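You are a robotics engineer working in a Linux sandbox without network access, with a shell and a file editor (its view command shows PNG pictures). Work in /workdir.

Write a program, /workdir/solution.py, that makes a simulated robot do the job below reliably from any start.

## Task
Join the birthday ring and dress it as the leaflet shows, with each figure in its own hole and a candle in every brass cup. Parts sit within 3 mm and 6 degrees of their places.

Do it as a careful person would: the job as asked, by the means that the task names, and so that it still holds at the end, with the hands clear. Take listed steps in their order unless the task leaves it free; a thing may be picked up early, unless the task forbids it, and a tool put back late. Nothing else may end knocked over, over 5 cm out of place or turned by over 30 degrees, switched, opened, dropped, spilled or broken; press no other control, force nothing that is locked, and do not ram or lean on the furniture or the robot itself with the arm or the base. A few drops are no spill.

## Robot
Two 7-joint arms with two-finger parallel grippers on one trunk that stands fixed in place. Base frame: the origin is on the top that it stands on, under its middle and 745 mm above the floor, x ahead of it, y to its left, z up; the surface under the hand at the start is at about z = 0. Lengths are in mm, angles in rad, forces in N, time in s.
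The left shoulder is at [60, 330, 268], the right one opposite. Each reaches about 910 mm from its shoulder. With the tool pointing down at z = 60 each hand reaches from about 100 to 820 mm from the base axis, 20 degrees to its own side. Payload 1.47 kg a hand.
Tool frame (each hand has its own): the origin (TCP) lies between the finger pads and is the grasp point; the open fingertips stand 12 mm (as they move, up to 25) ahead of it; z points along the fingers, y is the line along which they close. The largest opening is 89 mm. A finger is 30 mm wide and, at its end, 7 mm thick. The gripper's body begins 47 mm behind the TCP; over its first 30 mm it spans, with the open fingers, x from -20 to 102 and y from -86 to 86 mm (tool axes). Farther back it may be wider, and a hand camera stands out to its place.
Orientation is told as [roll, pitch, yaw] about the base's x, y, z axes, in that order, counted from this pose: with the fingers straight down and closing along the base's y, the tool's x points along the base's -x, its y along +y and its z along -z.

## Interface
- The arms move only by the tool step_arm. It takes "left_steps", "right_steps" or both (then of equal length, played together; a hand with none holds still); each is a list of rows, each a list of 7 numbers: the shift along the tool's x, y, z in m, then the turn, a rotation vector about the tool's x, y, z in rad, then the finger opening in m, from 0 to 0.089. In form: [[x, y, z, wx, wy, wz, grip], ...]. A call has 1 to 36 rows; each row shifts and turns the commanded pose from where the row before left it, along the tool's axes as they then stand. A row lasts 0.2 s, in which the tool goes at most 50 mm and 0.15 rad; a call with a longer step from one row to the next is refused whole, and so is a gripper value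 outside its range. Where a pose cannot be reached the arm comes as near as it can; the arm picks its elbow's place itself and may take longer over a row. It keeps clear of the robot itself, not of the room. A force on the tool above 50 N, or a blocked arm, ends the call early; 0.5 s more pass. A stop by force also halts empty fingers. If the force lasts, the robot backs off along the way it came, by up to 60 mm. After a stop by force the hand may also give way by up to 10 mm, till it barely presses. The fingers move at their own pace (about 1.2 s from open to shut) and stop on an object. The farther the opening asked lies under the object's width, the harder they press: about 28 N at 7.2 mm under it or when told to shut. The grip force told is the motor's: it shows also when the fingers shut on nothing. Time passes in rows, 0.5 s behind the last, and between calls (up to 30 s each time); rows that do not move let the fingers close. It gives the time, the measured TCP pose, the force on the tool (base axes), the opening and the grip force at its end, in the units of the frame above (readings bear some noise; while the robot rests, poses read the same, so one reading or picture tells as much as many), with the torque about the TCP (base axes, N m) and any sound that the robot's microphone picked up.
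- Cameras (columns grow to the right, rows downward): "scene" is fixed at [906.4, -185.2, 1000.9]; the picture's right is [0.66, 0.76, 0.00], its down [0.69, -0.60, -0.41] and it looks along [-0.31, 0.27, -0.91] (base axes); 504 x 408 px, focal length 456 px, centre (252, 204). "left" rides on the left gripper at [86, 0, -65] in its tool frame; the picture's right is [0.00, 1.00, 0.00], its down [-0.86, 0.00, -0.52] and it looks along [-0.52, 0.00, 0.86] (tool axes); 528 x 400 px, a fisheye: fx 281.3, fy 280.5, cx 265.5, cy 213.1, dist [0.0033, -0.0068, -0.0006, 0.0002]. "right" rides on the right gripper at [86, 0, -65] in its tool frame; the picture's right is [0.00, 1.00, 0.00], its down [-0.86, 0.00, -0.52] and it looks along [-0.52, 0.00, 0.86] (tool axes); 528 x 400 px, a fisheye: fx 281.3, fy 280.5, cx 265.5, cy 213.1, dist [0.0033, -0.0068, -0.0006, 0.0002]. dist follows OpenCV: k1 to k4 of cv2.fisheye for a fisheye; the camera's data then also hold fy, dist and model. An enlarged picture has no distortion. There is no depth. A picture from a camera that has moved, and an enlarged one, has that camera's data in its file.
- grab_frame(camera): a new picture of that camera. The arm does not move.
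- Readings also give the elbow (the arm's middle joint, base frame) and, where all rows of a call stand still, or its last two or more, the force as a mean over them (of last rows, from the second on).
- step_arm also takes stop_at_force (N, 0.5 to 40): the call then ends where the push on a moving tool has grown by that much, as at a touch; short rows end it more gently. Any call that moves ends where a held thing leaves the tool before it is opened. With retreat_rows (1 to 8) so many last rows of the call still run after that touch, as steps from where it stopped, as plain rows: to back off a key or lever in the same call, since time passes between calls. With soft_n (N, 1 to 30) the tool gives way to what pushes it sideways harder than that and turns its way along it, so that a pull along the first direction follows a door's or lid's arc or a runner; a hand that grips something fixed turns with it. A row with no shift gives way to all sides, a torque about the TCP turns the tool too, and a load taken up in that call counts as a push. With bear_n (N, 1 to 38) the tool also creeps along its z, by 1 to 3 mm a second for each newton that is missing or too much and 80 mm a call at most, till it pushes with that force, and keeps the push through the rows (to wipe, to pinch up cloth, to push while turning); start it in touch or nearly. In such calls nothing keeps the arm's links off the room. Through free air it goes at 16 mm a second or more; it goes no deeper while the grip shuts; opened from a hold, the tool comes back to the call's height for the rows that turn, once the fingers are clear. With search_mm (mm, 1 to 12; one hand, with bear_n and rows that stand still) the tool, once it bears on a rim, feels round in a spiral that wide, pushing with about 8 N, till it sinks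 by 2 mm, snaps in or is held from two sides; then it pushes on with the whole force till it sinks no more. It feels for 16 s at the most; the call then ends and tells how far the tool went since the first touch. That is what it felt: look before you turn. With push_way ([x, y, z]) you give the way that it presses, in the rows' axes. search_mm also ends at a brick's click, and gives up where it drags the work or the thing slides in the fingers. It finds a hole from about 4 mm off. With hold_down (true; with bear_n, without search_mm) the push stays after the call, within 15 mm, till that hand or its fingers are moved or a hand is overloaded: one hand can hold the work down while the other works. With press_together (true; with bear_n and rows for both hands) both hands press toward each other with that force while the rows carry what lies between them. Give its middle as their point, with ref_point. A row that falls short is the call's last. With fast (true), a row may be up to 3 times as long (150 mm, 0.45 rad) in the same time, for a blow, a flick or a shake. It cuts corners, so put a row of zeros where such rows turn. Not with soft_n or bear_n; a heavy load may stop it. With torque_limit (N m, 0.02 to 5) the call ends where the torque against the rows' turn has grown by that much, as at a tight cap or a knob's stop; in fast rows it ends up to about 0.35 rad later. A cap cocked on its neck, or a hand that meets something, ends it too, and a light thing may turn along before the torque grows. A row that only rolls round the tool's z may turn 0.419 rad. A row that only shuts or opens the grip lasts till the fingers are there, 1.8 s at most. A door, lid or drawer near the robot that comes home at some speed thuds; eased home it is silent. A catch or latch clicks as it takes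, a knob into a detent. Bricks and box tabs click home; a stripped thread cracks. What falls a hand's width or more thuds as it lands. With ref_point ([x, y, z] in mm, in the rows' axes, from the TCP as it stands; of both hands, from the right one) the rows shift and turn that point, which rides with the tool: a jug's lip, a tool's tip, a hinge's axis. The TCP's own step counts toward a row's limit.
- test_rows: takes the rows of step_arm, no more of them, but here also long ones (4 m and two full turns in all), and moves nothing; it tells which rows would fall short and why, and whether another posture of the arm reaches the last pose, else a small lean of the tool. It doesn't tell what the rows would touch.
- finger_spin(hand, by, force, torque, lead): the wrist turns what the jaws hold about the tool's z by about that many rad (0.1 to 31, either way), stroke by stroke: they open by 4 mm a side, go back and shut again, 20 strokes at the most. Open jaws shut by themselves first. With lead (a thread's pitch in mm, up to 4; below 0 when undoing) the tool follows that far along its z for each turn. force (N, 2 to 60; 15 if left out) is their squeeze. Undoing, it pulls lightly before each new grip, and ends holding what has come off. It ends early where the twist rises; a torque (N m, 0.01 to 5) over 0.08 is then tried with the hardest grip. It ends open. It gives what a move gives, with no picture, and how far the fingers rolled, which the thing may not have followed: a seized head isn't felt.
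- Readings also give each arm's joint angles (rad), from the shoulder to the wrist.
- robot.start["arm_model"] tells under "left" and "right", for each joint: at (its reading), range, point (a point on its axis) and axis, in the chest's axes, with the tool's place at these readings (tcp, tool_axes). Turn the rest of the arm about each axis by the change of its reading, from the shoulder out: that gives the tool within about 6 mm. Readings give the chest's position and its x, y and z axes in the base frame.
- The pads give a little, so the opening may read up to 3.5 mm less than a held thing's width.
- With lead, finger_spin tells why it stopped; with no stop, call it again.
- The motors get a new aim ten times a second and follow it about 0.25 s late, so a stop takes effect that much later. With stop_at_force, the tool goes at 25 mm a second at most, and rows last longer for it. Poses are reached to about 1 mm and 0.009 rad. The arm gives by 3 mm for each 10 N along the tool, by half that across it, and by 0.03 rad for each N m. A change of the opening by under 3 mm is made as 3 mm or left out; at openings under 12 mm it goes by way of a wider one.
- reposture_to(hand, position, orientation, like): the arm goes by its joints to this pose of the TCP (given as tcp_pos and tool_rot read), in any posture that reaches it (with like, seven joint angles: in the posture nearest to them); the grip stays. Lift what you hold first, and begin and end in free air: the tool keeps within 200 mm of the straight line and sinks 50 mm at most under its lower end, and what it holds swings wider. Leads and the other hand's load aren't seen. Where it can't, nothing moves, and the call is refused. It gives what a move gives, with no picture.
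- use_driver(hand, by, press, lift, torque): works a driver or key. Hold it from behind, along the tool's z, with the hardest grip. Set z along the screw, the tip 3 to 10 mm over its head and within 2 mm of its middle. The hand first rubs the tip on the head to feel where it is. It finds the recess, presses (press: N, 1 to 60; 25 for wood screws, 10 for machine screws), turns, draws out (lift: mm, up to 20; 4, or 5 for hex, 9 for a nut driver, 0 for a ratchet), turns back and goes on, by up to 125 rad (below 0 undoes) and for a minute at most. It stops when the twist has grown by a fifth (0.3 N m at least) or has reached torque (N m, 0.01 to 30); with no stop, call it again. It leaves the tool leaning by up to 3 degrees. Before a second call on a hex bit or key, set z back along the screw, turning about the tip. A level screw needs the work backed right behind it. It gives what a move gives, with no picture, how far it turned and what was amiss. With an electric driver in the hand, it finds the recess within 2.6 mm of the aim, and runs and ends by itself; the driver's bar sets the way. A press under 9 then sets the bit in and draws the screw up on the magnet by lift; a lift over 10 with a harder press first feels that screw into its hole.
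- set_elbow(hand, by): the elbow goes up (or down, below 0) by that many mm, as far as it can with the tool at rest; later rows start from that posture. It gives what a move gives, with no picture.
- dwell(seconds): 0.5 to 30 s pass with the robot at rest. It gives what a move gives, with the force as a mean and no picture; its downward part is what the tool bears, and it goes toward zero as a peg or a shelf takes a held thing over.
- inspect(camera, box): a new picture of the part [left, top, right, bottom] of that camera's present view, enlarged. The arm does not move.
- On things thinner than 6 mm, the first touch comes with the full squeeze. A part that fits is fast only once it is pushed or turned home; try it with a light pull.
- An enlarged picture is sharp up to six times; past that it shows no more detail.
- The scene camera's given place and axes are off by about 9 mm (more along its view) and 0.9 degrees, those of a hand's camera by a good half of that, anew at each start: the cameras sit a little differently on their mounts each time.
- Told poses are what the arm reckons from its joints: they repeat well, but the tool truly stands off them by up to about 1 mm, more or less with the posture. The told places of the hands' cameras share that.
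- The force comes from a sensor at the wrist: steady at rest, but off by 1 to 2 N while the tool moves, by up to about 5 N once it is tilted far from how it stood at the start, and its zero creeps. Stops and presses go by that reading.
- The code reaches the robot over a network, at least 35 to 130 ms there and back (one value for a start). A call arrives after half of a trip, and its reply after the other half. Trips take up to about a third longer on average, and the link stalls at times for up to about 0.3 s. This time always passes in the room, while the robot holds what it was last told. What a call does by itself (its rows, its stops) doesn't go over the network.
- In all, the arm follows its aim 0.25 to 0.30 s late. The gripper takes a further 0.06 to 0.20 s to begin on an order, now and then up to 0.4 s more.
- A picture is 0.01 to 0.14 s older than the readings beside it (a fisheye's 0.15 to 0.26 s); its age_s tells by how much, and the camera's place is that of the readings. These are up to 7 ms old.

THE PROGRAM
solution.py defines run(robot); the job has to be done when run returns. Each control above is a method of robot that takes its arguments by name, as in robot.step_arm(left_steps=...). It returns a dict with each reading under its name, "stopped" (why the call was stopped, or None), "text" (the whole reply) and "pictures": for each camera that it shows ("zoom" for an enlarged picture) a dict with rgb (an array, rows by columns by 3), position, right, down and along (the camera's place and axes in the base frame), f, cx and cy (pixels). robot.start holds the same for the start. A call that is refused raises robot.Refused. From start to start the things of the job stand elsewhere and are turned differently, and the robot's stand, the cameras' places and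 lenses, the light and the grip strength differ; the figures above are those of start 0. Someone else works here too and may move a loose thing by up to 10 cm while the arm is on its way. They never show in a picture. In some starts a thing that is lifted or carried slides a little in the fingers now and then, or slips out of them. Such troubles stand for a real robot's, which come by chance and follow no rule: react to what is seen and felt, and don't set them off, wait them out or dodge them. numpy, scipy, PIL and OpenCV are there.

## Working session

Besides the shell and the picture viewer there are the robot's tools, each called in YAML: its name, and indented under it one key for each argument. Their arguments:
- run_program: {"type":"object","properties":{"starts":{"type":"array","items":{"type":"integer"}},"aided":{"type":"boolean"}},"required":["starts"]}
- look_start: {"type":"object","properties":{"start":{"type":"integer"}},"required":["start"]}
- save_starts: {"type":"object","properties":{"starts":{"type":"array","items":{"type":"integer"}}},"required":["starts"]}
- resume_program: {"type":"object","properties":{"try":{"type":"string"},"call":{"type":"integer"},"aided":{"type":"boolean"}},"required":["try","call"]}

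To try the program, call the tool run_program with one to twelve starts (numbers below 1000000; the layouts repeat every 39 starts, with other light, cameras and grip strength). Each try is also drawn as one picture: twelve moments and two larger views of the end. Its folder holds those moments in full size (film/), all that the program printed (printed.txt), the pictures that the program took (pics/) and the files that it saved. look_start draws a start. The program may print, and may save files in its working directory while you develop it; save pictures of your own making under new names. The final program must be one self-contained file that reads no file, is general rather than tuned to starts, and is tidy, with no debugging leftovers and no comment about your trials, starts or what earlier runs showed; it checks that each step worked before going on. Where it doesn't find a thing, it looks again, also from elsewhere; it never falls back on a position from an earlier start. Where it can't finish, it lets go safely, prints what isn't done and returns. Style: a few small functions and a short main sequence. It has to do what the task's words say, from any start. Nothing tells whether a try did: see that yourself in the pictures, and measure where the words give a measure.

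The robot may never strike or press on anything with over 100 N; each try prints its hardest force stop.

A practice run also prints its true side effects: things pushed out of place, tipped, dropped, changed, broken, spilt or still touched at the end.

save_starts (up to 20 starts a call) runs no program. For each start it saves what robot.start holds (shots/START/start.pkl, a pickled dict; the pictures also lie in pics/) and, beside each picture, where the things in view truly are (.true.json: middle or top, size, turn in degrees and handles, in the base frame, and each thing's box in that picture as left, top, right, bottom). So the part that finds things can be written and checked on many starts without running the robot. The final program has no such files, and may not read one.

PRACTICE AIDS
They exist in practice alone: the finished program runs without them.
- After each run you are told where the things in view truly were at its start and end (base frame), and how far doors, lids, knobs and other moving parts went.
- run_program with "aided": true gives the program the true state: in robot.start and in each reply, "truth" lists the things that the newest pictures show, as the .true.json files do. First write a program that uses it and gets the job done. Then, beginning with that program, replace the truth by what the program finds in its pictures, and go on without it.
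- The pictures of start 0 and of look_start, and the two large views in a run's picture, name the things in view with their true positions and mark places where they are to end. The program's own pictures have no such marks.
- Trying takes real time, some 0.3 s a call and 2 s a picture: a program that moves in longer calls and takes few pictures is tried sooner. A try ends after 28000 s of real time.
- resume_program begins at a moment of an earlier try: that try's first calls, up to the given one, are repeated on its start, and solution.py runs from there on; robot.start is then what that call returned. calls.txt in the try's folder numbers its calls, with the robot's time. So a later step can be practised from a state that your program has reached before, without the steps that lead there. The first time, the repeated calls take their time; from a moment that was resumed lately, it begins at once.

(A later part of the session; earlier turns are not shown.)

View /workdir/tmp/a.png

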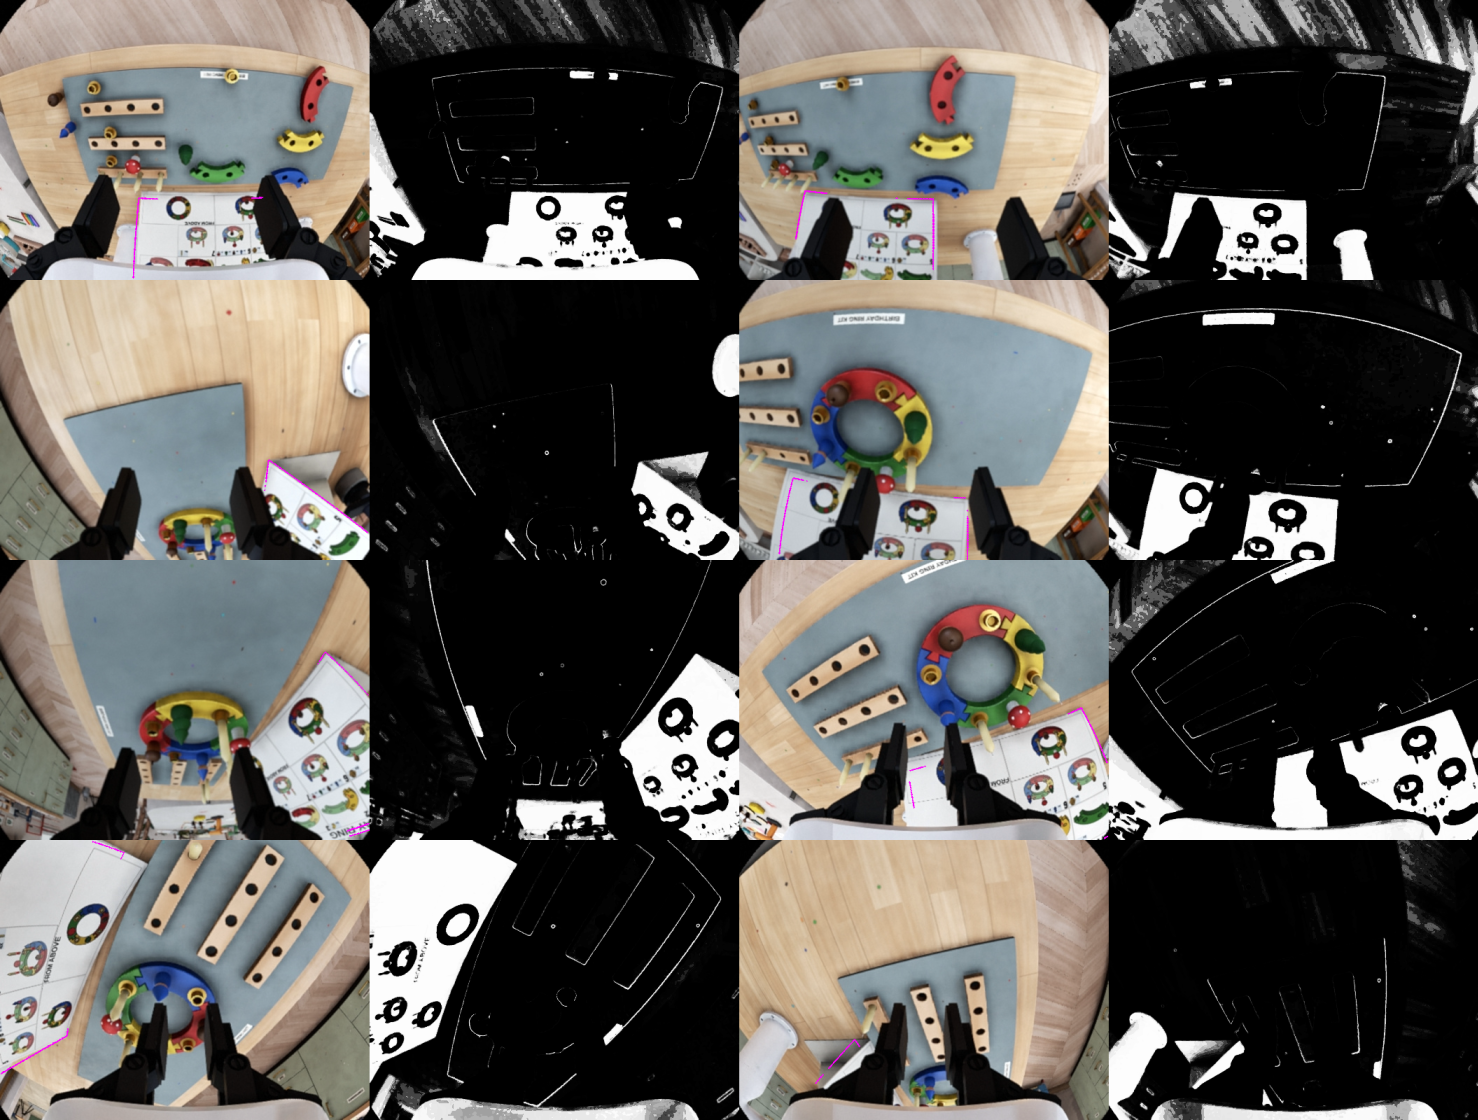

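```bash
cd /workdir && cat build.sh && wc -l src/*.py && cat src/a_model.py src/b_hand.py
```

```text
#!/bin/bash
cd /workdir; cat src/[a-z]_*.py $1 > solution.py
  209 src/a_model.py
  212 src/b_hand.py
  230 src/c_see.py
   95 src/d_find.py
  228 src/e_table.py
  271 src/f_work.py
 1245 total
"""Join the birthday ring and dress it as its leaflet shows.

The hand cameras fit models of the parts to their pictures; a height map made
from those fits keeps the hands clear. Lengths are in mm, poses are 4 x 4
matrices in the base frame, and most helpers also take stacks of poses.
"""
from collections import namedtuple
from functools import cached_property, lru_cache
from itertools import product

import cv2
import numpy as np
from numpy.linalg import inv, norm
from scipy.spatial import ConvexHull
from scipy.spatial.transform import Rotation

rng = np.random.default_rng(0)


class Setback(Exception):
    """A step did not go as it should have."""


# ---------------------------------------------------------------- geometry

def twist(vector):
    """The pose for a shift (first three numbers) and a rotation vector."""
    vector = np.asarray(vector, float)
    pose = np.zeros(vector.shape[:-1] + (4, 4))
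    turns = Rotation.from_rotvec(vector[..., 3:].reshape(-1, 3)).as_matrix()
    pose[..., :3, :3] = turns.reshape(vector.shape[:-1] + (3, 3))
    pose[..., :3, 3] = vector[..., :3]
    pose[..., 3, 3] = 1
    return pose


def untwist(pose):
    turns = Rotation.from_matrix(pose[..., :3, :3].reshape(-1, 3, 3)).as_rotvec()
    return np.concatenate([pose[..., :3, 3], turns.reshape(pose.shape[:-2] + (3,))], -1)


def shift(x=0, y=0, z=0):
    return twist(np.stack(np.broadcast_arrays(x, y, z, 0, 0, 0), -1))


def turn(x=0, y=0, z=0):
    """A turn about one axis, in degrees."""
    return twist(np.radians(np.stack(np.broadcast_arrays(0, 0, 0, x, y, z), -1)))


def apply(pose, points):
    return points @ pose[..., :3, :3].swapaxes(-1, -2) + pose[..., None, :3, 3]


def unit(vector):
    return vector / (norm(vector, axis=-1, keepdims=True) + 1e-9)


def swing(old, new):
    """The twist that turns one direction into another by the shortest way."""
    axis = np.cross(old, new)
    angle = np.arctan2(norm(axis, axis=-1), (old * new).sum(-1))
    return np.concatenate([0 * axis, unit(axis) * angle[..., None]], -1)


def tilt(pose):
    """Degrees between the pose's z axis and the vertical."""
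    return np.degrees(np.arccos(np.clip(pose[..., 2, 2], -1, 1)))


def heading(pose):
    """Degrees by which the pose is turned about z."""
    return np.degrees(np.arctan2(-pose[..., 0, 1], pose[..., 1, 1]))


def grid(*axes):
    return np.array(list(product(*axes)), float)


def circle(radius, z, count=32):
    angle = np.arange(count) * 2 * np.pi / count
    return np.c_[radius * np.cos(angle), radius * np.sin(angle), np.full(count, z)]


# ------------------------------------------------------------------ the kit

class Shape:
    """A body made of convex pieces, each a paint and its corner points.

    rims are the edges of its holes. It is gripped across `width`, at one of
    the frames `holds`, whose y axis is the line along which the fingers close.
    """

    def __init__(self, pieces, rims=(), holds=(), width=0, is_round=False):
        self.pieces, self.rims = pieces, rims
        self.holds, self.width, self.is_round = holds, width, is_round
        self.corners = np.vstack([corners for _, corners in pieces])
        self.breaks = np.cumsum([len(corners) for _, corners in pieces])[:-1]
        self.middle = (self.corners.min(0) + self.corners.max(0)) / 2
        self.radius = norm(self.corners - self.middle, axis=1).max()
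        painted = [piece for piece in pieces if piece[0] not in ("wood", "stem")]
        self.paints = {paint for paint, _ in painted}
        self.cloud = scatter([corners for _, corners in painted], 160)

    def moved(self, pose):
        return Shape([(paint, apply(pose, corners)) for paint, corners in self.pieces],
                     [apply(pose, rim) for rim in self.rims])

    @cached_property
    def rests(self):
        """The poses in which it stays put on a level surface, the upright one first."""
        tipped = turn(y=np.arange(-1, 170 if self.is_round else 2)) @ shift(*-self.middle)
        heights = -apply(tipped, self.corners)[..., 2].min(1)
        return [shift(z=heights[i]) @ tipped[i] for i in range(1, len(tipped) - 1)
                if heights[i] == heights[max(i - 12, 0):i + 13].min()]


def scatter(pieces, count):
    """Points spread evenly over convex pieces, just under their surface."""
    hulls = [ConvexHull(corners) for corners in pieces]
    faces = np.vstack([hull.points[hull.simplices] - .7 * hull.equations[:, None, :3] for hull in hulls])
    areas = norm(np.cross(faces[:, 1] - faces[:, 0], faces[:, 2] - faces[:, 0]), axis=1)
    chosen = np.searchsorted(areas.cumsum(), (np.arange(count) + .5) * areas.sum() / count)
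    return np.einsum("nk,nkd->nd", rng.dirichlet([1] * 3, count), faces[chosen])


def turned(grip_height, width, *sections, rims=()):
    """A round part from (paint, height, radius, height, radius, ...) sections."""
    pieces = [(paint, np.vstack([circle(r, z) for z, r in np.reshape(profile, (-1, 2))]))
              for paint, *profile in sections]
    return Shape(pieces, rims, [shift(z=grip_height)], width, is_round=True)


def quarter(paint):
    """A ring quarter; its origin is under the middle of its arc, x points outward."""
    def spot(radius, angle, along=0):
        return apply(turn(z=angle), np.array([[radius, along, 0.]]))[0, :2] - [RING_RADIUS, 0]

    def prism(outline, chamfer=1.2):
        return np.array([[*corner, z] for corner in outline for z in (chamfer, 20 - chamfer)])

    angles = np.linspace(-33, 45, 14)
    pieces = [np.vstack([prism([spot(r, t) for r in (58, 100) for t in (a, (a + b) / 2, b)]),
                         prism([spot(r, t) for r in (59.2, 98.8) for t in (a, min(b, 44))], 0)])
              for a, b in zip(angles, angles[1:])]
    inner, outer = spot(69.1, -45, 12.3), spot(88.9, -45, 12.3)
    pieces += [prism([spot(73, 45), spot(85, 45), spot(88.4, 45, 12), spot(69.6, 45, 12)]),
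               prism([spot(58, -45), spot(72.8, -45), inner, spot(58, -33)]),
               prism([spot(85.2, -45), outer] + [spot(100, t) for t in (-45, -41, -37, -33)]),
               prism([spot(58, -33), inner, outer, spot(100, -33)])]
    rims = [apply(around(angle), circle(8.25, 18.8, 24)) for angle in (-22.5, 22.5)]
    holds = [around(angle) @ shift(-1, 0, 12) @ turn(z=side) for angle in (0, -12, 12) for side in (-90, 90)]
    return Shape([(paint, corners) for corners in pieces], rims, holds, 44)


def around(angle, slack=0):
    """From a quarter's origin, so many degrees on round the ring; slack in the joints widens the ring."""
    return shift(-RING_RADIUS - slack) @ turn(z=angle) @ shift(RING_RADIUS + slack)


RING_RADIUS, SLACK, SITE = 79, .3, 110
BOARD_TOP, RACK_TOP, TALLEST = 9, 23, 88
LEAFLET_LEAN = turn(y=-27)
PEG = (0, 7, 1, 8, 12, 8)
SHAPES = {
    "board": Shape([("grey", grid((-155, 155), (-370, 370), (0, BOARD_TOP)))]
                   + [("wood", grid((x - half, x + half), (129, 321), (BOARD_TOP, RACK_TOP)))
                      for x, half in ((-105, 14), (-15, 16), (75, 16))]),
    "leaflet": Shape([("paper", apply(LEAFLET_LEAN, grid((-2, 0), (-210, 210), (z, z + 14.85))))
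                      for z in np.arange(20) * 14.85]),
    **{paint: quarter(paint) for paint in ("green", "yellow", "red", "blue")},
    "toadstool": turned(43, 37, ("wood", *PEG), ("stem", 12, 11.2, 15, 11, 38, 8.6),
                        ("red", 38, 18.4, 43.5, 18.8, 48.5, 16.8, 53.6, 12.7, 56.6, 5.8, 58, 1)),
    "fir": turned(36.3, 27.4, ("wood", *PEG), ("green", 12, 16.6, 20.8, 16.7, 35, 9),
                  ("green", 34.6, 13.7, 38, 13.7, 51.5, 6.5), ("green", 51.2, 9.7, 53.8, 9.7, 70, 1)),
    "gnome": turned(22, 25, ("wood", *PEG), ("blue", 12, 12.6, 25.8, 12.6, 39, 7.3),
                    ("wood", 39, 7.4, 42.3, 10, 49, 10), ("blue", 49, 11.2, 72, .8)),
    "acorn": turned(40, 30, ("wood", *PEG), ("brown", 12, 10, 18, 13.3, 37, 14.1),
                    ("brown", 36.3, 15.2, 43.1, 15.2, 49, 11, 51.5, 2), ("brown", 51, 2.2, 59, 1.9)),
    "cup": turned(22, 19.5, ("brass", *PEG), ("brass", 12, 12.7, 14.3, 14.9), ("brass", 14.5, 9.5, 28.5, 9.8),
                  rims=[circle(7.7, 28.5, 24)]),
    "candle": turned(56, 12, ("wax", 0, 6.2, 70.5, 6.25, 79, 1)),
}
QUARTERS = ("green", "yellow", "red", "blue")
FIGURES = ("toadstool", "fir", "acorn", "gnome")

# The leaflet's steps in their order: what goes where, counted from which quarter.
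Place = namedtuple("Place", "kind quarter offset")
PLACES = ([Place(kind, quarter, around(90, SLACK)) for quarter, kind in zip(QUARTERS, QUARTERS[1:])]
          + [Place("cup", quarter, around(-22.5) @ shift(z=8)) for quarter in QUARTERS]
          + [Place(kind, quarter, around(22.5) @ shift(z=8)) for quarter, kind in zip(QUARTERS, FIGURES)]
          + [Place("candle", quarter, around(-22.5) @ shift(z=22)) for quarter in QUARTERS])


class Thing:
    """A thing on the table. It has no pose while it is missing or in a hand."""

    def __init__(self, kind, shape=None):
        self.kind, self.shape = kind, shape or SHAPES[kind]
        self.pose = self.place = self.held_at = None
        self.stands_free = False

    @property
    def middle(self):
        return apply(self.pose, self.shape.middle[None])[0]

    @property
    def points(self):
        return apply(self.pose, self.shape.corners)


# ------------------------------------------------------- the hand and the arm

DOWN = turn(y=180)
CAMERA = shift(86.3, 0, -64.8) @ turn(y=-31.13) @ turn(z=90)
OPEN = 89
UPRIGHT = [-.4, .15, 0, 1.6, 0, 1.4, -.4]


def fingertip(gap):
    """How far the fingertips stand ahead of the TCP at this opening."""
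    return 25 - (gap / 2 - 7) ** 2 / 108


def finger_boxes(gap):
    """Pads, backs and links of both fingers, as x, y and z ranges in the tool frame."""
    sizes = [(16, 7, 0, 40), (8, 14, 8, 46), (14, 20, 38, 56), (9, 35, 50, 68), (9, 48, 60, 90)]
    tip = fingertip(gap)
    return [((-half, half), sorted((side * gap / 2, side * (gap / 2 + thick))), (tip - back, tip - front))
            for half, thick, front, back in sizes for side in (-1, 1)]


BODY_BOXES = [((-25, 25), (-52, 52), (-85, -47)), ((-38, 38), (-52, 52), (-150, -85)),
              ((-38, 38), (-38, 38), (-290, -150)), ((-56, -33), (-17, 17), (-122, -82)),
              ((73, 103), (-14, 14), (-86, -55)), ((37, 90), (-10, 10), (-130, -75))]


@lru_cache(None)
def hand_points(gap, margin):
    """Points on the hand's surface, grown by a margin (by half of it at the fingertips)."""
    points = []
    for box, extra in [(box, 0) for box in finger_boxes(gap)] + [(box, 3) for box in BODY_BOXES]:
        low, high = np.transpose(box) + [[-margin - extra], [margin + extra]]
        high[2] = min(high[2], fingertip(gap) + margin / 2)
        step = 6 if high[2] > 0 else 18 if high[2] < -120 else 11
        block = grid(*[np.linspace(a, b, int((b - a) / step) + 2) for a, b in zip(low, high)])
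        points.append(block[((block == low) | (block == high)).any(1)])
    return np.vstack(points)


class Heights:
    """The height of whatever stands on the table, in cells of 1 mm."""
    CORNER = np.array([-100, -800])

    def __init__(self, things, floor=0):
        self.top = np.full((1600, 1100), floor, np.float32)
        pieces = [apply(thing.pose, corners) for thing in things for _, corners in thing.shape.pieces]
        for corners in sorted(pieces, key=lambda corners: corners[:, 2].max()):
            outline = cv2.convexHull(np.rint(corners[:, :2] - self.CORNER).astype(np.int32))
            cv2.fillConvexPoly(self.top, outline, max(corners[:, 2].max(), floor))
        self.top = cv2.dilate(self.top, np.ones((3, 3), np.uint8))

    def cells(self, points):
        cell = np.rint(points[..., :2] - self.CORNER).astype(int)
        return cell[..., 1].clip(0, 1599), cell[..., 0].clip(0, 1099)

    def under(self, points):
        return self.top[self.cells(points)]

    def room(self, points):
        """How far the bare board stretches around each point."""
        return cv2.distanceTransform(np.uint8(abs(self.top - BOARD_TOP) < 1), cv2.DIST_L2, 3)[self.cells(points)]

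    def clearance(self, points):
        """The least height of each set of points over what stands under them."""
        return (points[..., 2] - self.under(points)).min(-1)


def sweep(start, goals, long_way, steps):
    """Straight paths to the goals, on which the tool rolls the short or the long way round."""
    share = np.linspace(0, 1, steps + 1)[:, None, None]
    swings = swing(start[:3, 2], goals[:, :3, 2])
    rolls = heading(inv(twist(swings) @ start) @ goals)
    rolls -= long_way * np.copysign(360, rolls)
    paths = twist(share * swings) @ start @ turn(z=share[..., 0] * rolls)
    paths[..., :3, 3] = start[:3, 3] + share * (goals[:, :3, 3] - start[:3, 3])
    return paths


class Arm:
    """One arm: its readings, its kinematics and its moves."""

    def __init__(self, robot, side):
        self.robot, self.side = robot, side
        self.reading = robot.start
        self.lens = robot.start["pictures"][side]
        self.mount = np.eye(4)
        self.grey = None
        self.grip = OPEN
        self.load = None
        model = robot.start["arm_model"][side]
        chest = np.array(robot.start["chest position"])
        self.zero, self.limits = np.array(model["at"]), np.array(model["range"])
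        self.pivots, self.axes = np.array(model["point"]) + chest, unit(np.array(model["axis"]))
        self.tool = shift(*(model["tcp"] + chest))
        self.tool[:3, :3] = Rotation.from_matrix(np.transpose(model["tool_axes"])).as_matrix()
        self.home = shift(540, np.sign(self.pivots[0, 1]) * 520, 340) @ turn(z=180) @ DOWN

    def read(self, name):
        return np.array(self.reading[f"{self.side}_{name}"])

    @property
    def pose(self):
        turned_by = Rotation.from_euler("xyz", self.read("tool_rot")).as_rotvec()
        return twist([*self.read("tcp_pos"), *turned_by]) @ DOWN

    def chain(self, joints):
        """Tool poses, joint places and joint axes for rows of joint angles."""
        links = twist(np.pad((joints - self.zero)[..., None] * self.axes, ((0, 0), (0, 0), (3, 0))))
        links[..., :3, 3] = self.pivots - np.einsum("njab,jb->nja", links[..., :3, :3], self.pivots)
        for i in range(1, 7):
            links[:, i] = links[:, i - 1] @ links[:, i]
        pivots = np.einsum("njab,jb->nja", links[..., :3, :3], self.pivots) + links[..., :3, 3]
        return links[:, 6] @ self.tool, pivots, np.einsum("njab,jb->nja", links[..., :3, :3], self.axes)

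    def follow(self, paths, margin):
        """Foresee how the joints follow the paths: their effort (inf if they can't) and their places."""
        joints = np.tile(self.read("joint angles"), (paths.shape[1], 1))
        effort, places = np.zeros(len(joints)), []
        low, high = (self.limits + [.06, -.06]).T
        low[3] = .45
        for poses in [*paths, paths[-1]]:
            tool, pivots, axes = self.chain(joints)
            error = np.c_[(poses - tool)[:, :3, 3] / 300, untwist(poses @ inv(tool))[:, 3:]]
            jacobian = np.concatenate([np.cross(axes, tool[:, None, :3, 3] - pivots) / 300, axes], 2)
            square = jacobian.swapaxes(1, 2) @ jacobian + 1e-4 * np.eye(6)
            step = (jacobian @ np.linalg.solve(square, error[..., None]))[..., 0].clip(-.5, .5)
            joints = joints + step
            beyond = (joints < low) & (step < 0) | (joints > high) & (step > 0)
            effort += np.where((beyond & (abs(step) > .01)).any(1), np.inf, abs(step).max(1))
            places.append(pivots)
        cramped = ((joints < low + margin) | (joints > high - margin)).any(1)
        return np.where(cramped | (norm(error, axis=1) > .03), np.inf, effort), np.array(places)

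    def efforts(self, goals, heights, margin=.3):
        """The joints' effort to get to each goal, the short way round and the long way."""
        long_way = np.repeat([0, 1], len(goals))
        effort, places = self.follow(sweep(self.pose, np.r_[goals, goals], long_way, 24), margin)
        return np.where(heights.clearance(link_points(places[-1])) < 0, np.inf, effort).reshape(2, -1)

    def may_reach(self, goals):
        wrists = apply(goals, np.array([[0, 0, -247.]]))[..., 0, :]
        return norm(wrists - self.pivots[0], axis=-1) < 715

    def step(self, rows, **guard):
        self.reading = self.robot.step_arm(**{f"{self.side}_steps": rows}, **guard)
        if self.load and self.read("finger_gap") < self.load.shape.width - 5:
            raise Setback(f"the {self.load.kind} has slipped")
        return self.reading["stopped"]

    def move(self, way, pace=40, **guard):
        """Go through the poses in straight lines, `pace` mm a row; tells why it stopped, if it did."""
        aims = []
        for here, there in zip([self.pose, *way], way):
            change = untwist(inv(here) @ there)
            count = int(max(norm(change[:3]) / pace, norm(change[3:]) / .125)) + 1
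            aims += list(here @ twist(np.linspace(0, 1, count + 1)[1:, None] * change))
        for first in range(0, len(aims), 36):
            poses = np.array([self.pose, *aims[first:first + 36]])
            steps = untwist(inv(poses[:-1]) @ poses[1:]) * [.001, .001, .001, 1, 1, 1]
            stopped = self.step([[*step, self.grip / 1000] for step in steps.tolist()], **guard)
            miss = untwist(inv(self.pose) @ poses[-1])
            if stopped or norm(miss[:3]) > 6 or norm(miss[3:]) > .024:
                return stopped or "it fell short"
        return None

    def hold_still(self, rows=1, **guard):
        return self.step([[0, 0, 0, 0, 0, 0, self.grip / 1000]] * rows, **guard)

    def set_grip(self, gap):
        self.grip = float(min(gap, OPEN))
        self.hold_still()

    def travel(self, goal, heights):
        """Go to the goal: up as far as needed to pass over everything, across, and down."""
        start = self.pose
        long_way = self.efforts(goal[None], heights, margin=0).argmin()
        path = sweep(start, goal[None], long_way, 96)
        points = hand_points(int(max(self.read("finger_gap"), self.grip)), 10)
        if self.load:
            held = apply(self.load.held_at, self.load.shape.corners)
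            points = np.vstack([points] + [held + 10 * step for step in np.r_[np.eye(3), -np.eye(3)]])
        lack = np.maximum(10 - heights.clearance(apply(path[:, 0], points)),
                          -heights.clearance(link_points(self.follow(path, 0)[1][1:, 0])))
        path[:, 0, 2, 3] = np.maximum(path[:, 0, 2, 3], (path[:, 0, 2, 3] + lack).max())
        if self.follow(path[::2], 0)[0] == np.inf:
            raise Setback(f"the {self.side} arm has no way there")
        rows = (norm(untwist(inv(path[0, 0]) @ path[1, 0]).reshape(2, 3), axis=1) / [40, .12]).max() * 96
        rise, *across = path[np.rint(np.linspace(0, 96, int(rows) + 2)).astype(int), 0]
        stopped = self.move([rise] * (1 + (rise[2, 3] > start[2, 3] + 5)) + across + [across[-1], goal], pace=43)
        if stopped:
            raise Setback(f"the {self.side} hand did not get there: {stopped}")

    def rest(self, heights):
        """Go out of the other arm's way, and bring the elbow upright again."""
        if norm((self.pose - self.home)[:3, 3]) > 20:
            self.travel(self.home, heights)
        if abs(self.read("joint angles")[2]) > .4:
            try:
                self.reading = self.robot.reposture_to(hand=self.side, position=self.home[:3, 3].tolist(),
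                                                       orientation=[0, 0, np.pi], like=UPRIGHT)
            except self.robot.Refused:
                self.reading = self.robot.set_elbow(hand=self.side, by=200)


def link_points(pivots):
    """Points on the underside of upper arm, forearm and wrist."""
    share = np.linspace(0, 1, 9)[:, None]
    lines = [pivots[:, None, a] * (1 - share) + pivots[:, None, b] * share for a, b in ((1, 3), (3, 5))]
    underside = np.r_[circle(55, -10, 8), circle(35, -48, 6), [[0, 0, -58]]]
    return (np.concatenate(lines, 1)[:, 2:, None] + underside).reshape(len(pivots), -1, 3)
```

```bash
cd /workdir && cat src/c_see.py src/d_find.py
```

```text
# ------------------------------------------------------------------ pictures

# A colour is log(R / G), log(G * G / (R * B)) and log brightness, less the board's grey.
# Each paint has one or more shades, each with its mean and its spread.
SHADES = [
    ("grey", (0, 0, -.02), (.03, .03, .2)),
    ("paper", (.11, -.06, .36), (.03, .03, .16)),
    ("wood", (.33, -.04, -.4), (.07, .04, .46)),
    ("wood", (.25, -.02, .15), (.03, .03, .15)),
    ("wood", (.21, -.03, .32), (.03, .03, .15)),
    ("wax", (.26, .13, -.22), (.07, .09, .3)),
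    ("wax", (.16, .13, .2), (.03, .04, .17)),
    ("green", (-.63, 1.3, -1.44), (.1, .17, .37)),
    ("green", (-.41, 1.03, -.31), (.07, .16, .24)),
    ("blue", (-.54, -.2, -1.14), (.1, .07, .34)),
    ("blue", (-.34, -.21, -.4), (.14, .05, .31)),
    ("red", (1.42, -1.36, -1.19), (.15, .15, .53)),
    ("red", (1.05, -1.03, -.4), (.12, .12, .22)),
    ("yellow", (.29, .89, -.95), (.05, .21, .41)),
    ("yellow", (.18, .51, .19), (.04, .14, .19)),
    ("brass", (.52, .58, -1.15), (.1, .15, .34)),
    ("brass", (.33, .36, -.37), (.09, .12, .39)),
    ("brass", (.2, .38, .15), (.04, .08, .3)),
    ("brown", (.59, -.11, -1.44), (.08, .09, .28)),
    ("brown", (.38, -.18, -.82), (.06, .04, .25)),
    ("black", (.16, -.08, -1.85), (.08, .07, .33)),
]
PALETTE_LOW, PALETTE_STEP, PALETTE_SIZE = np.float32([-1.1, -2, -2.7]), np.float32([.02, .02, .12]), (160, 200, 30)


@lru_cache(None)
def palette():
    """For each paint, a table of how likely each colour is to be that paint."""
    colours, odds = PALETTE_LOW + PALETTE_STEP * np.indices(PALETTE_SIZE, np.float32).reshape(3, -1).T, {}
    for paint, mean, spread in SHADES:
        distance = (((colours - np.float32(mean)) / np.float32(spread)) ** 2).sum(1)
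        odds[paint] = odds.get(paint, 0) + (1 + distance / 8) ** -5.5 / np.float32(np.prod(spread))
    total = sum(odds.values()) + np.float32(1e-3)
    return {paint: share / total for paint, share in odds.items()}


def project(lens, camera, points):
    """Pixels of points, for a pinhole or a fisheye camera."""
    local = (points - camera[:3, 3]) @ camera[:3, :3]
    if "dist" in lens:
        off_axis = np.hypot(local[..., 0], local[..., 1]) + 1e-9
        angle = np.arctan2(off_axis, local[..., 2])
        scale = angle * (1 + angle ** 2 * np.polyval(lens["dist"][::-1], angle ** 2)) / off_axis
    else:
        scale = 1 / np.maximum(local[..., 2], 10)
    return local[..., :2] * scale[..., None] * [lens["f"], lens.get("fy", lens["f"])] + [lens["cx"] - .5, lens["cy"] - .5]


def sample(image, pixels, outside=0.):
    """The image at rows and columns of pixel places."""
    return cv2.remap(image, pixels.astype(np.float32), None, cv2.INTER_LINEAR, borderValue=[outside] * 3)


def fill(size, outlines, values, ground=0):
    """An image of the convex hulls of pixel sets, each filled with its value, the highest on top."""
    image = np.full(size, ground, np.float32)
    for i in np.argsort(values):
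        cv2.fillConvexPoly(image, cv2.convexHull(np.int32(16 * outlines[i] + .5)), float(values[i]), shift=4)
    return image


def log_colour(rgb, haze):
    red, green, blue = np.log(cv2.GaussianBlur(np.float32(rgb), (0, 0), .7) + haze).transpose(2, 0, 1)
    return np.dstack([red - green, 2 * green - red - blue, (red + green + blue) / 3])


class View:
    """A picture from a hand camera."""

    def __init__(self, picture, arm):
        self.lens, self.arm = picture, arm
        self.told = shift(*picture["position"])
        self.told[:3, :3] = Rotation.from_matrix(np.c_[picture["right"], picture["down"], picture["along"]]).as_matrix()
        self.tool, self.gap, self.load = arm.pose, arm.read("finger_gap"), arm.load
        self.colour, self.tone = log_colour(picture["rgb"], 8), log_colour(picture["rgb"], 60)
        self.size = self.colour.shape[:2]

    @property
    def camera(self):
        return self.told @ self.arm.mount

    @cached_property
    def shades(self):
        """Each pixel's place in the palette."""
        cells = (self.colour - self.arm.grey - PALETTE_LOW) / PALETTE_STEP
        return np.ravel_multi_index(np.int32(cells + .5).transpose(2, 0, 1), PALETTE_SIZE, mode="clip")

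    def pixels(self, points):
        return project(self.lens, self.camera, points)

    def shows(self, point):
        pixel = self.pixels(point)
        return (pixel > 5).all() and (pixel < np.array(self.size[::-1]) - 5).all()

    def scale(self, point):
        """Pixels to the mm at this point."""
        return self.lens["f"] / norm(self.camera[:3, 3] - point, axis=-1)

    def pieces(self, shape, pose):
        return np.split(self.pixels(apply(pose, shape.corners)), shape.breaks)


class Sight:
    """What one view shows of a thing, with the fingers and the other things allowed for."""
    UNSEEN = .4

    def __init__(self, view, thing, others):
        self.view, self.shape = view, thing.shape
        outlines, tops = [], []
        for other in others:
            for (paint, corners), outline in zip(other.shape.pieces, view.pieces(other.shape, other.pose)):
                outlines.append(outline)
                tops.append(999 if paint in self.shape.paints else (corners @ other.pose[2, :3]).max() + other.pose[2, 3])
        if thing is not view.load:
            outlines += [view.pixels(apply(view.tool, grid(*box))) for box in finger_boxes(view.gap) + BODY_BOXES[:1]]
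            outlines += view.pieces(view.load.shape, view.tool @ view.load.held_at) if view.load else []
        self.cover = fill(view.size, outlines, tops + [999] * (len(outlines) - len(tops)), ground=-99)
        self.paint = sum(palette()[paint][view.shades] for paint in self.shape.paints)
        hidden = np.float32(self.UNSEEN) * (self.cover > RACK_TOP + 1)
        self.evidence = np.where(self.cover > 900, hidden, np.maximum(self.paint, hidden))

    def backing(self, poses):
        """For each pose, how much of its own paint the thing would cover, less how much of others."""
        points = apply(poses, self.shape.cloud)
        pixels = self.view.pixels(points)
        spread = (pixels - pixels.mean(1, keepdims=True)) / self.view.scale(points.mean(1))[:, None, None]
        area = np.sqrt(abs(np.linalg.det(spread.swapaxes(1, 2) @ spread))) / len(self.shape.cloud)
        return area * (sample(self.evidence, pixels, self.UNSEEN).mean(1) - self.UNSEEN)

    def outline(self, pose, spacing):
        """Points on the thing's visible edges, the way outward there, and the paint they bound (or "hole")."""
        shape, view = self.shape, self.view
        pieces = view.pieces(shape, pose)
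        loops = [(paint, corners[cv2.convexHull(np.float32(pixels), returnPoints=False)[:, 0]])
                 for (paint, corners), pixels in zip(shape.pieces, pieces)]
        if unit((view.camera - pose)[:3, 3]) @ pose[:3, 2] > .4:
            loops += [("hole", rim[::-1]) for rim in shape.rims]
        starts = apply(pose, np.vstack([loop for _, loop in loops]))
        ends = apply(pose, np.vstack([np.r_[loop[1:], loop[:1]] for _, loop in loops]))
        lengths = norm(ends - starts, axis=1) + 1e-9
        marks = np.arange(0, lengths.sum() - 1e-6, spacing)
        edge = np.searchsorted(lengths.cumsum(), marks)
        points = ends[edge] + (starts - ends)[edge] * ((lengths.cumsum()[edge] - marks) / lengths[edge])[:, None]
        outward = unit(view.pixels(ends) - view.pixels(starts))[edge] @ [[0, -1], [1, 0]]
        beside = view.pixels(points) + np.array([-2, 2.2])[:, None, None] * outward
        inside = sample(fill(view.size, pieces, [1] * len(pieces)), beside)[1] > .5
        paints = np.repeat([paint for paint, _ in loops], [len(loop) for _, loop in loops])[edge]
        keep = (sample(self.cover, beside, 999).max(0) < points[:, 2] + 1.5) & ((paints == "hole") | ~inside)
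        return points[keep], outward[keep], paints[keep]

    def edges(self, pose, reach):
        """Match the outline to edges within `reach` mm: points, normals, pixels found and their weights."""
        scale = self.view.scale(apply(pose, self.shape.middle[None])[0])
        points, outward, paints = self.outline(pose, max(self.shape.radius / 40, 1.5 / scale))
        if len(points) < 8:
            return None
        pixels, reach = self.view.pixels(points), max(reach * scale, 1.5)
        offsets = np.arange(-np.ceil(reach) - 1.5, np.ceil(reach) + 1.6, .5)
        lines = pixels[:, None] + offsets[:, None] * outward[:, None]
        tone, paint = sample(self.view.tone, lines), sample(self.paint, lines - outward[:, None])
        rise = (tone[:, 4:] - tone[:, :-4]) * [1, .7, .5]
        painted, on_rim = np.isin(paints, list(self.shape.paints)), paints == "hole"
        strength = norm(rise, axis=2) * np.where(painted[:, None], .4 + .6 * paint[:, :-4], 1)
        strength[on_rim] = np.maximum(rise[on_rim, :, 2], 0)
        offsets, rows = offsets[2:-2], np.arange(len(points))
        best = (strength * np.exp(-.5 * (offsets / reach) ** 2)).argmax(1).clip(1, len(offsets) - 2)
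        before, peak, after = strength[rows, best - 1], strength[rows, best], strength[rows, best + 1]
        found = offsets[best] + (.25 * (before - after) / np.minimum(before - 2 * peak + after, -1e-6)).clip(-.5, .5)
        return points, outward / scale, pixels + found[:, None] * outward, (peak / .05).clip(0, 1) ** 2


def fit(sights, pose, frame, leeway, reaches=(4, 3, 2, 1.3, .8), mount_leeway=()):
    """Move the pose till its outlines lie on the edges in the pictures; gives it and how well they do.

    leeway is how freely it may shift and turn in `frame`. With mount_leeway the
    camera's seat on its hand is fitted, too.
    """
    arm, leeway = sights[0].view.arm, np.r_[leeway, mount_leeway]
    mount, change, fitted, support = arm.mount, np.zeros(len(leeway)), pose, 0

    def misses(change, matches):
        moved = frame @ twist(change[:6]) @ inv(frame) @ pose @ inv(fitted)
        if mount_leeway:
            arm.mount = mount @ twist(change[6:])
        return np.concatenate([((view.pixels(apply(moved, points)) - found) * normals).sum(1)
                               for view, (points, normals, found, _) in matches])

    for reach in reaches:
        matches = [(sight.view, match) for sight in sights if (match := sight.edges(fitted, reach))]
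        if not matches:
            return pose, 0
        weights, miss = np.concatenate([match[3] for _, match in matches]), misses(change, matches)
        slope = np.array([(misses(change + nudge, matches) - miss) * 1e4 for nudge in np.eye(len(change)) * 1e-4])
        step = np.zeros(len(change))
        for _ in range(3):
            weighted = slope * weights / (1 + ((miss + step @ slope) * 3 / reach) ** 2)
            step = -np.linalg.solve(weighted @ slope.T + np.diag(leeway ** -2.), weighted @ miss + change / leeway ** 2)
        change = change + step
        blur = np.concatenate([np.hypot(.35, .6 * norm(match[1], axis=1)) for _, match in matches])
        support = np.mean(weights * np.exp(-.5 * (misses(change, matches) / blur) ** 2))
        fitted = frame @ twist(change[:6]) @ inv(frame) @ pose
    return fitted, support


def plausible(shape, poses):
    """Whether a thing in these poses is neither sunk into the table nor afloat."""
    lowest = (poses[..., 2, :3] @ shape.corners.T).min(-1) + poses[..., 2, 3]
    return (lowest > -5) & (lowest < 50)


def climb(sights, poses, leeway):
    """Jog the most promising poses till their paint is best backed; the best come first."""
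    def backing(poses):
        return np.where(plausible(sights[0].shape, poses), sum(sight.backing(poses) for sight in sights), -1e9)

    poses = poses[np.argsort(-backing(poses))[:30]]
    for size in np.geomspace(1, .15, 16):
        frames = centred(sights[0].shape, poses)
        jogs = twist(rng.normal(size=(8, len(poses), 6)) * leeway * size)
        tries = np.r_[poses[None], frames @ jogs @ inv(frames) @ poses]
        scores = backing(tries.reshape(-1, 4, 4)).reshape(9, -1)
        poses = tries[scores.argmax(0), np.arange(len(poses))]
    return poses[np.argsort(-scores.max(0))]


# ------------------------------------------------------------ finding things

FLAT = np.array([1, 1, 1e-3, 1e-5, 1e-5, .02])
LIKELY, GOOD, SURE = .35, .55, .68


def centred(shape, poses):
    """Upright frames at the middles of a shape in these poses."""
    return shift(*np.moveaxis(apply(poses, shape.middle[None])[..., 0, :], -1, 0))


def quality(sights, pose, support):
    """How sure it is that the thing is there: it is in plain view, its edges fit and its paint shows; 0 to 1."""
    shown, in_view = [0], 0
    for sight in sights:
        points = apply(pose, sight.shape.cloud)
        pixels = sight.view.pixels(points)[None]
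        bare = sample(sight.cover, pixels, 999) < points[:, 2]
        shown += list(sample(sight.paint, pixels)[bare])
        in_view = max(in_view, bare.mean())
    return np.sqrt(support * min(1.3 * np.mean(shown), 1)) * min(in_view / .6, 1)


def refine(sights, pose):
    """Fit a part freely, but take it as standing straight where it nearly does."""
    shape = sights[0].shape
    sights = [sight for sight in sights if sight.view.shows(centred(shape, pose)[:3, 3])]
    if not sights:
        return pose, 0
    pose, support = fit(sights, pose, centred(shape, pose), [3, 3, 3, .15, .15, .15], (5, 4, 3, 2, 1.3, .8))
    if tilt(pose) < 100 / shape.radius:
        frame = centred(shape, pose)
        straight = frame @ twist(swing(pose[:3, 2], np.eye(3)[2])) @ inv(frame) @ pose
        straight, as_good = fit(sights, straight, frame, [2, 2, 2, 1e-5, 1e-5, .05], (1.3, .8))
        if as_good > .95 * support:
            pose, support = straight, as_good
    return pose, quality(sights, pose, support) * plausible(shape, pose) * (.8 if tilt(pose) > 150 else 1)


def search_near(sights, spot, spread):
    """The best fit of a part about this spot, however it may stand or lie."""
    shape, count = sights[0].shape, 1200
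    sights = [sight for sight in sights if sight.view.shows(spot)]
    if len(sights) < 2:
        return None, 0
    guesses = []
    for steepest, turning in ((0, [0, 0, 1]), (135 if shape.is_round else 30, [1, 1, 1])):
        around_z, lean, spin = rng.uniform(0, [360, steepest, 360], (count, 3)).T
        poses = (shift(*rng.normal(spot, spread, (count, 3)).T) @ turn(z=around_z) @ turn(y=lean) @ turn(z=spin)
                 @ shift(*-rng.choice(shape.cloud, count).T))
        for pose in climb(sights, poses, np.r_[5, 5, 5, np.multiply(turning, 8 / shape.radius)]):
            axes = [2] if shape.is_round else [0, 2]
            if len(guesses) < 2 + steepest / 30 and all(norm((pose - old)[:3, axes]) > .3 for old in guesses):
                guesses.append(pose)
    best = surest(refine(sights, pose) for pose in guesses)
    middle = best[0] @ shift(*shape.middle)
    jogs = [turn(x=180), *twist(rng.normal(size=(3, 6)) * [2, 2, 2, .1, .1, .1])]
    return surest([best] + [refine(sights, middle @ jog @ shift(*-shape.middle)) for jog in jogs])


def surest(finds):
    return max(finds, key=lambda found: found[1])


def search(sights, board, leaflet):
    """Fits of a part at the likeliest spots all over the table, the surest first."""
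    def printed(points):
        x, y, _ = apply(inv(leaflet @ LEAFLET_LEAN), points).T
        return (x < 5) & (abs(y) < 210)

    spots = apply(board, grid(range(-300, 260, 5), range(-520, 520, 5), (13, 26, 48)))
    evidence = sum(sample(cv2.blur(sight.evidence, (5, 5)), sight.view.pixels(spots).reshape(112, -1, 2),
                          Sight.UNSEEN) for sight in sights).ravel() * ~printed(spots)
    finds = []
    for _ in range(7):
        spot = spots[evidence.argmax()]
        evidence[norm((spots - spot)[:, :2], axis=1) < 25] = 0
        nearest = sorted((sight for sight in sights if sight.view.shows(spot)), key=lambda sight: -sight.view.scale(spot))
        pose, sureness = search_near(nearest[:5], spot, 4)
        if sureness > LIKELY and not printed(apply(pose, sights[0].shape.middle[None])):
            finds.append((pose, sureness))
            if sureness > SURE:
                break
    return sorted(finds, key=lambda found: -found[1])


def search_flat(sights, poses):
    """The best fit of something large that stands flat on the table."""
    pose = climb(sights, poses, 2 * FLAT * [8, 8, 1, 1, 1, 1])[0]
    pose, support = fit(sights, pose, centred(sights[0].shape, pose), 5 * FLAT, (16, 10, 6, 4, 3))
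    if quality(sights, pose, support) < .2:
        raise Setback("the board, the leaflet or the ring cannot be made out")
    return pose
```

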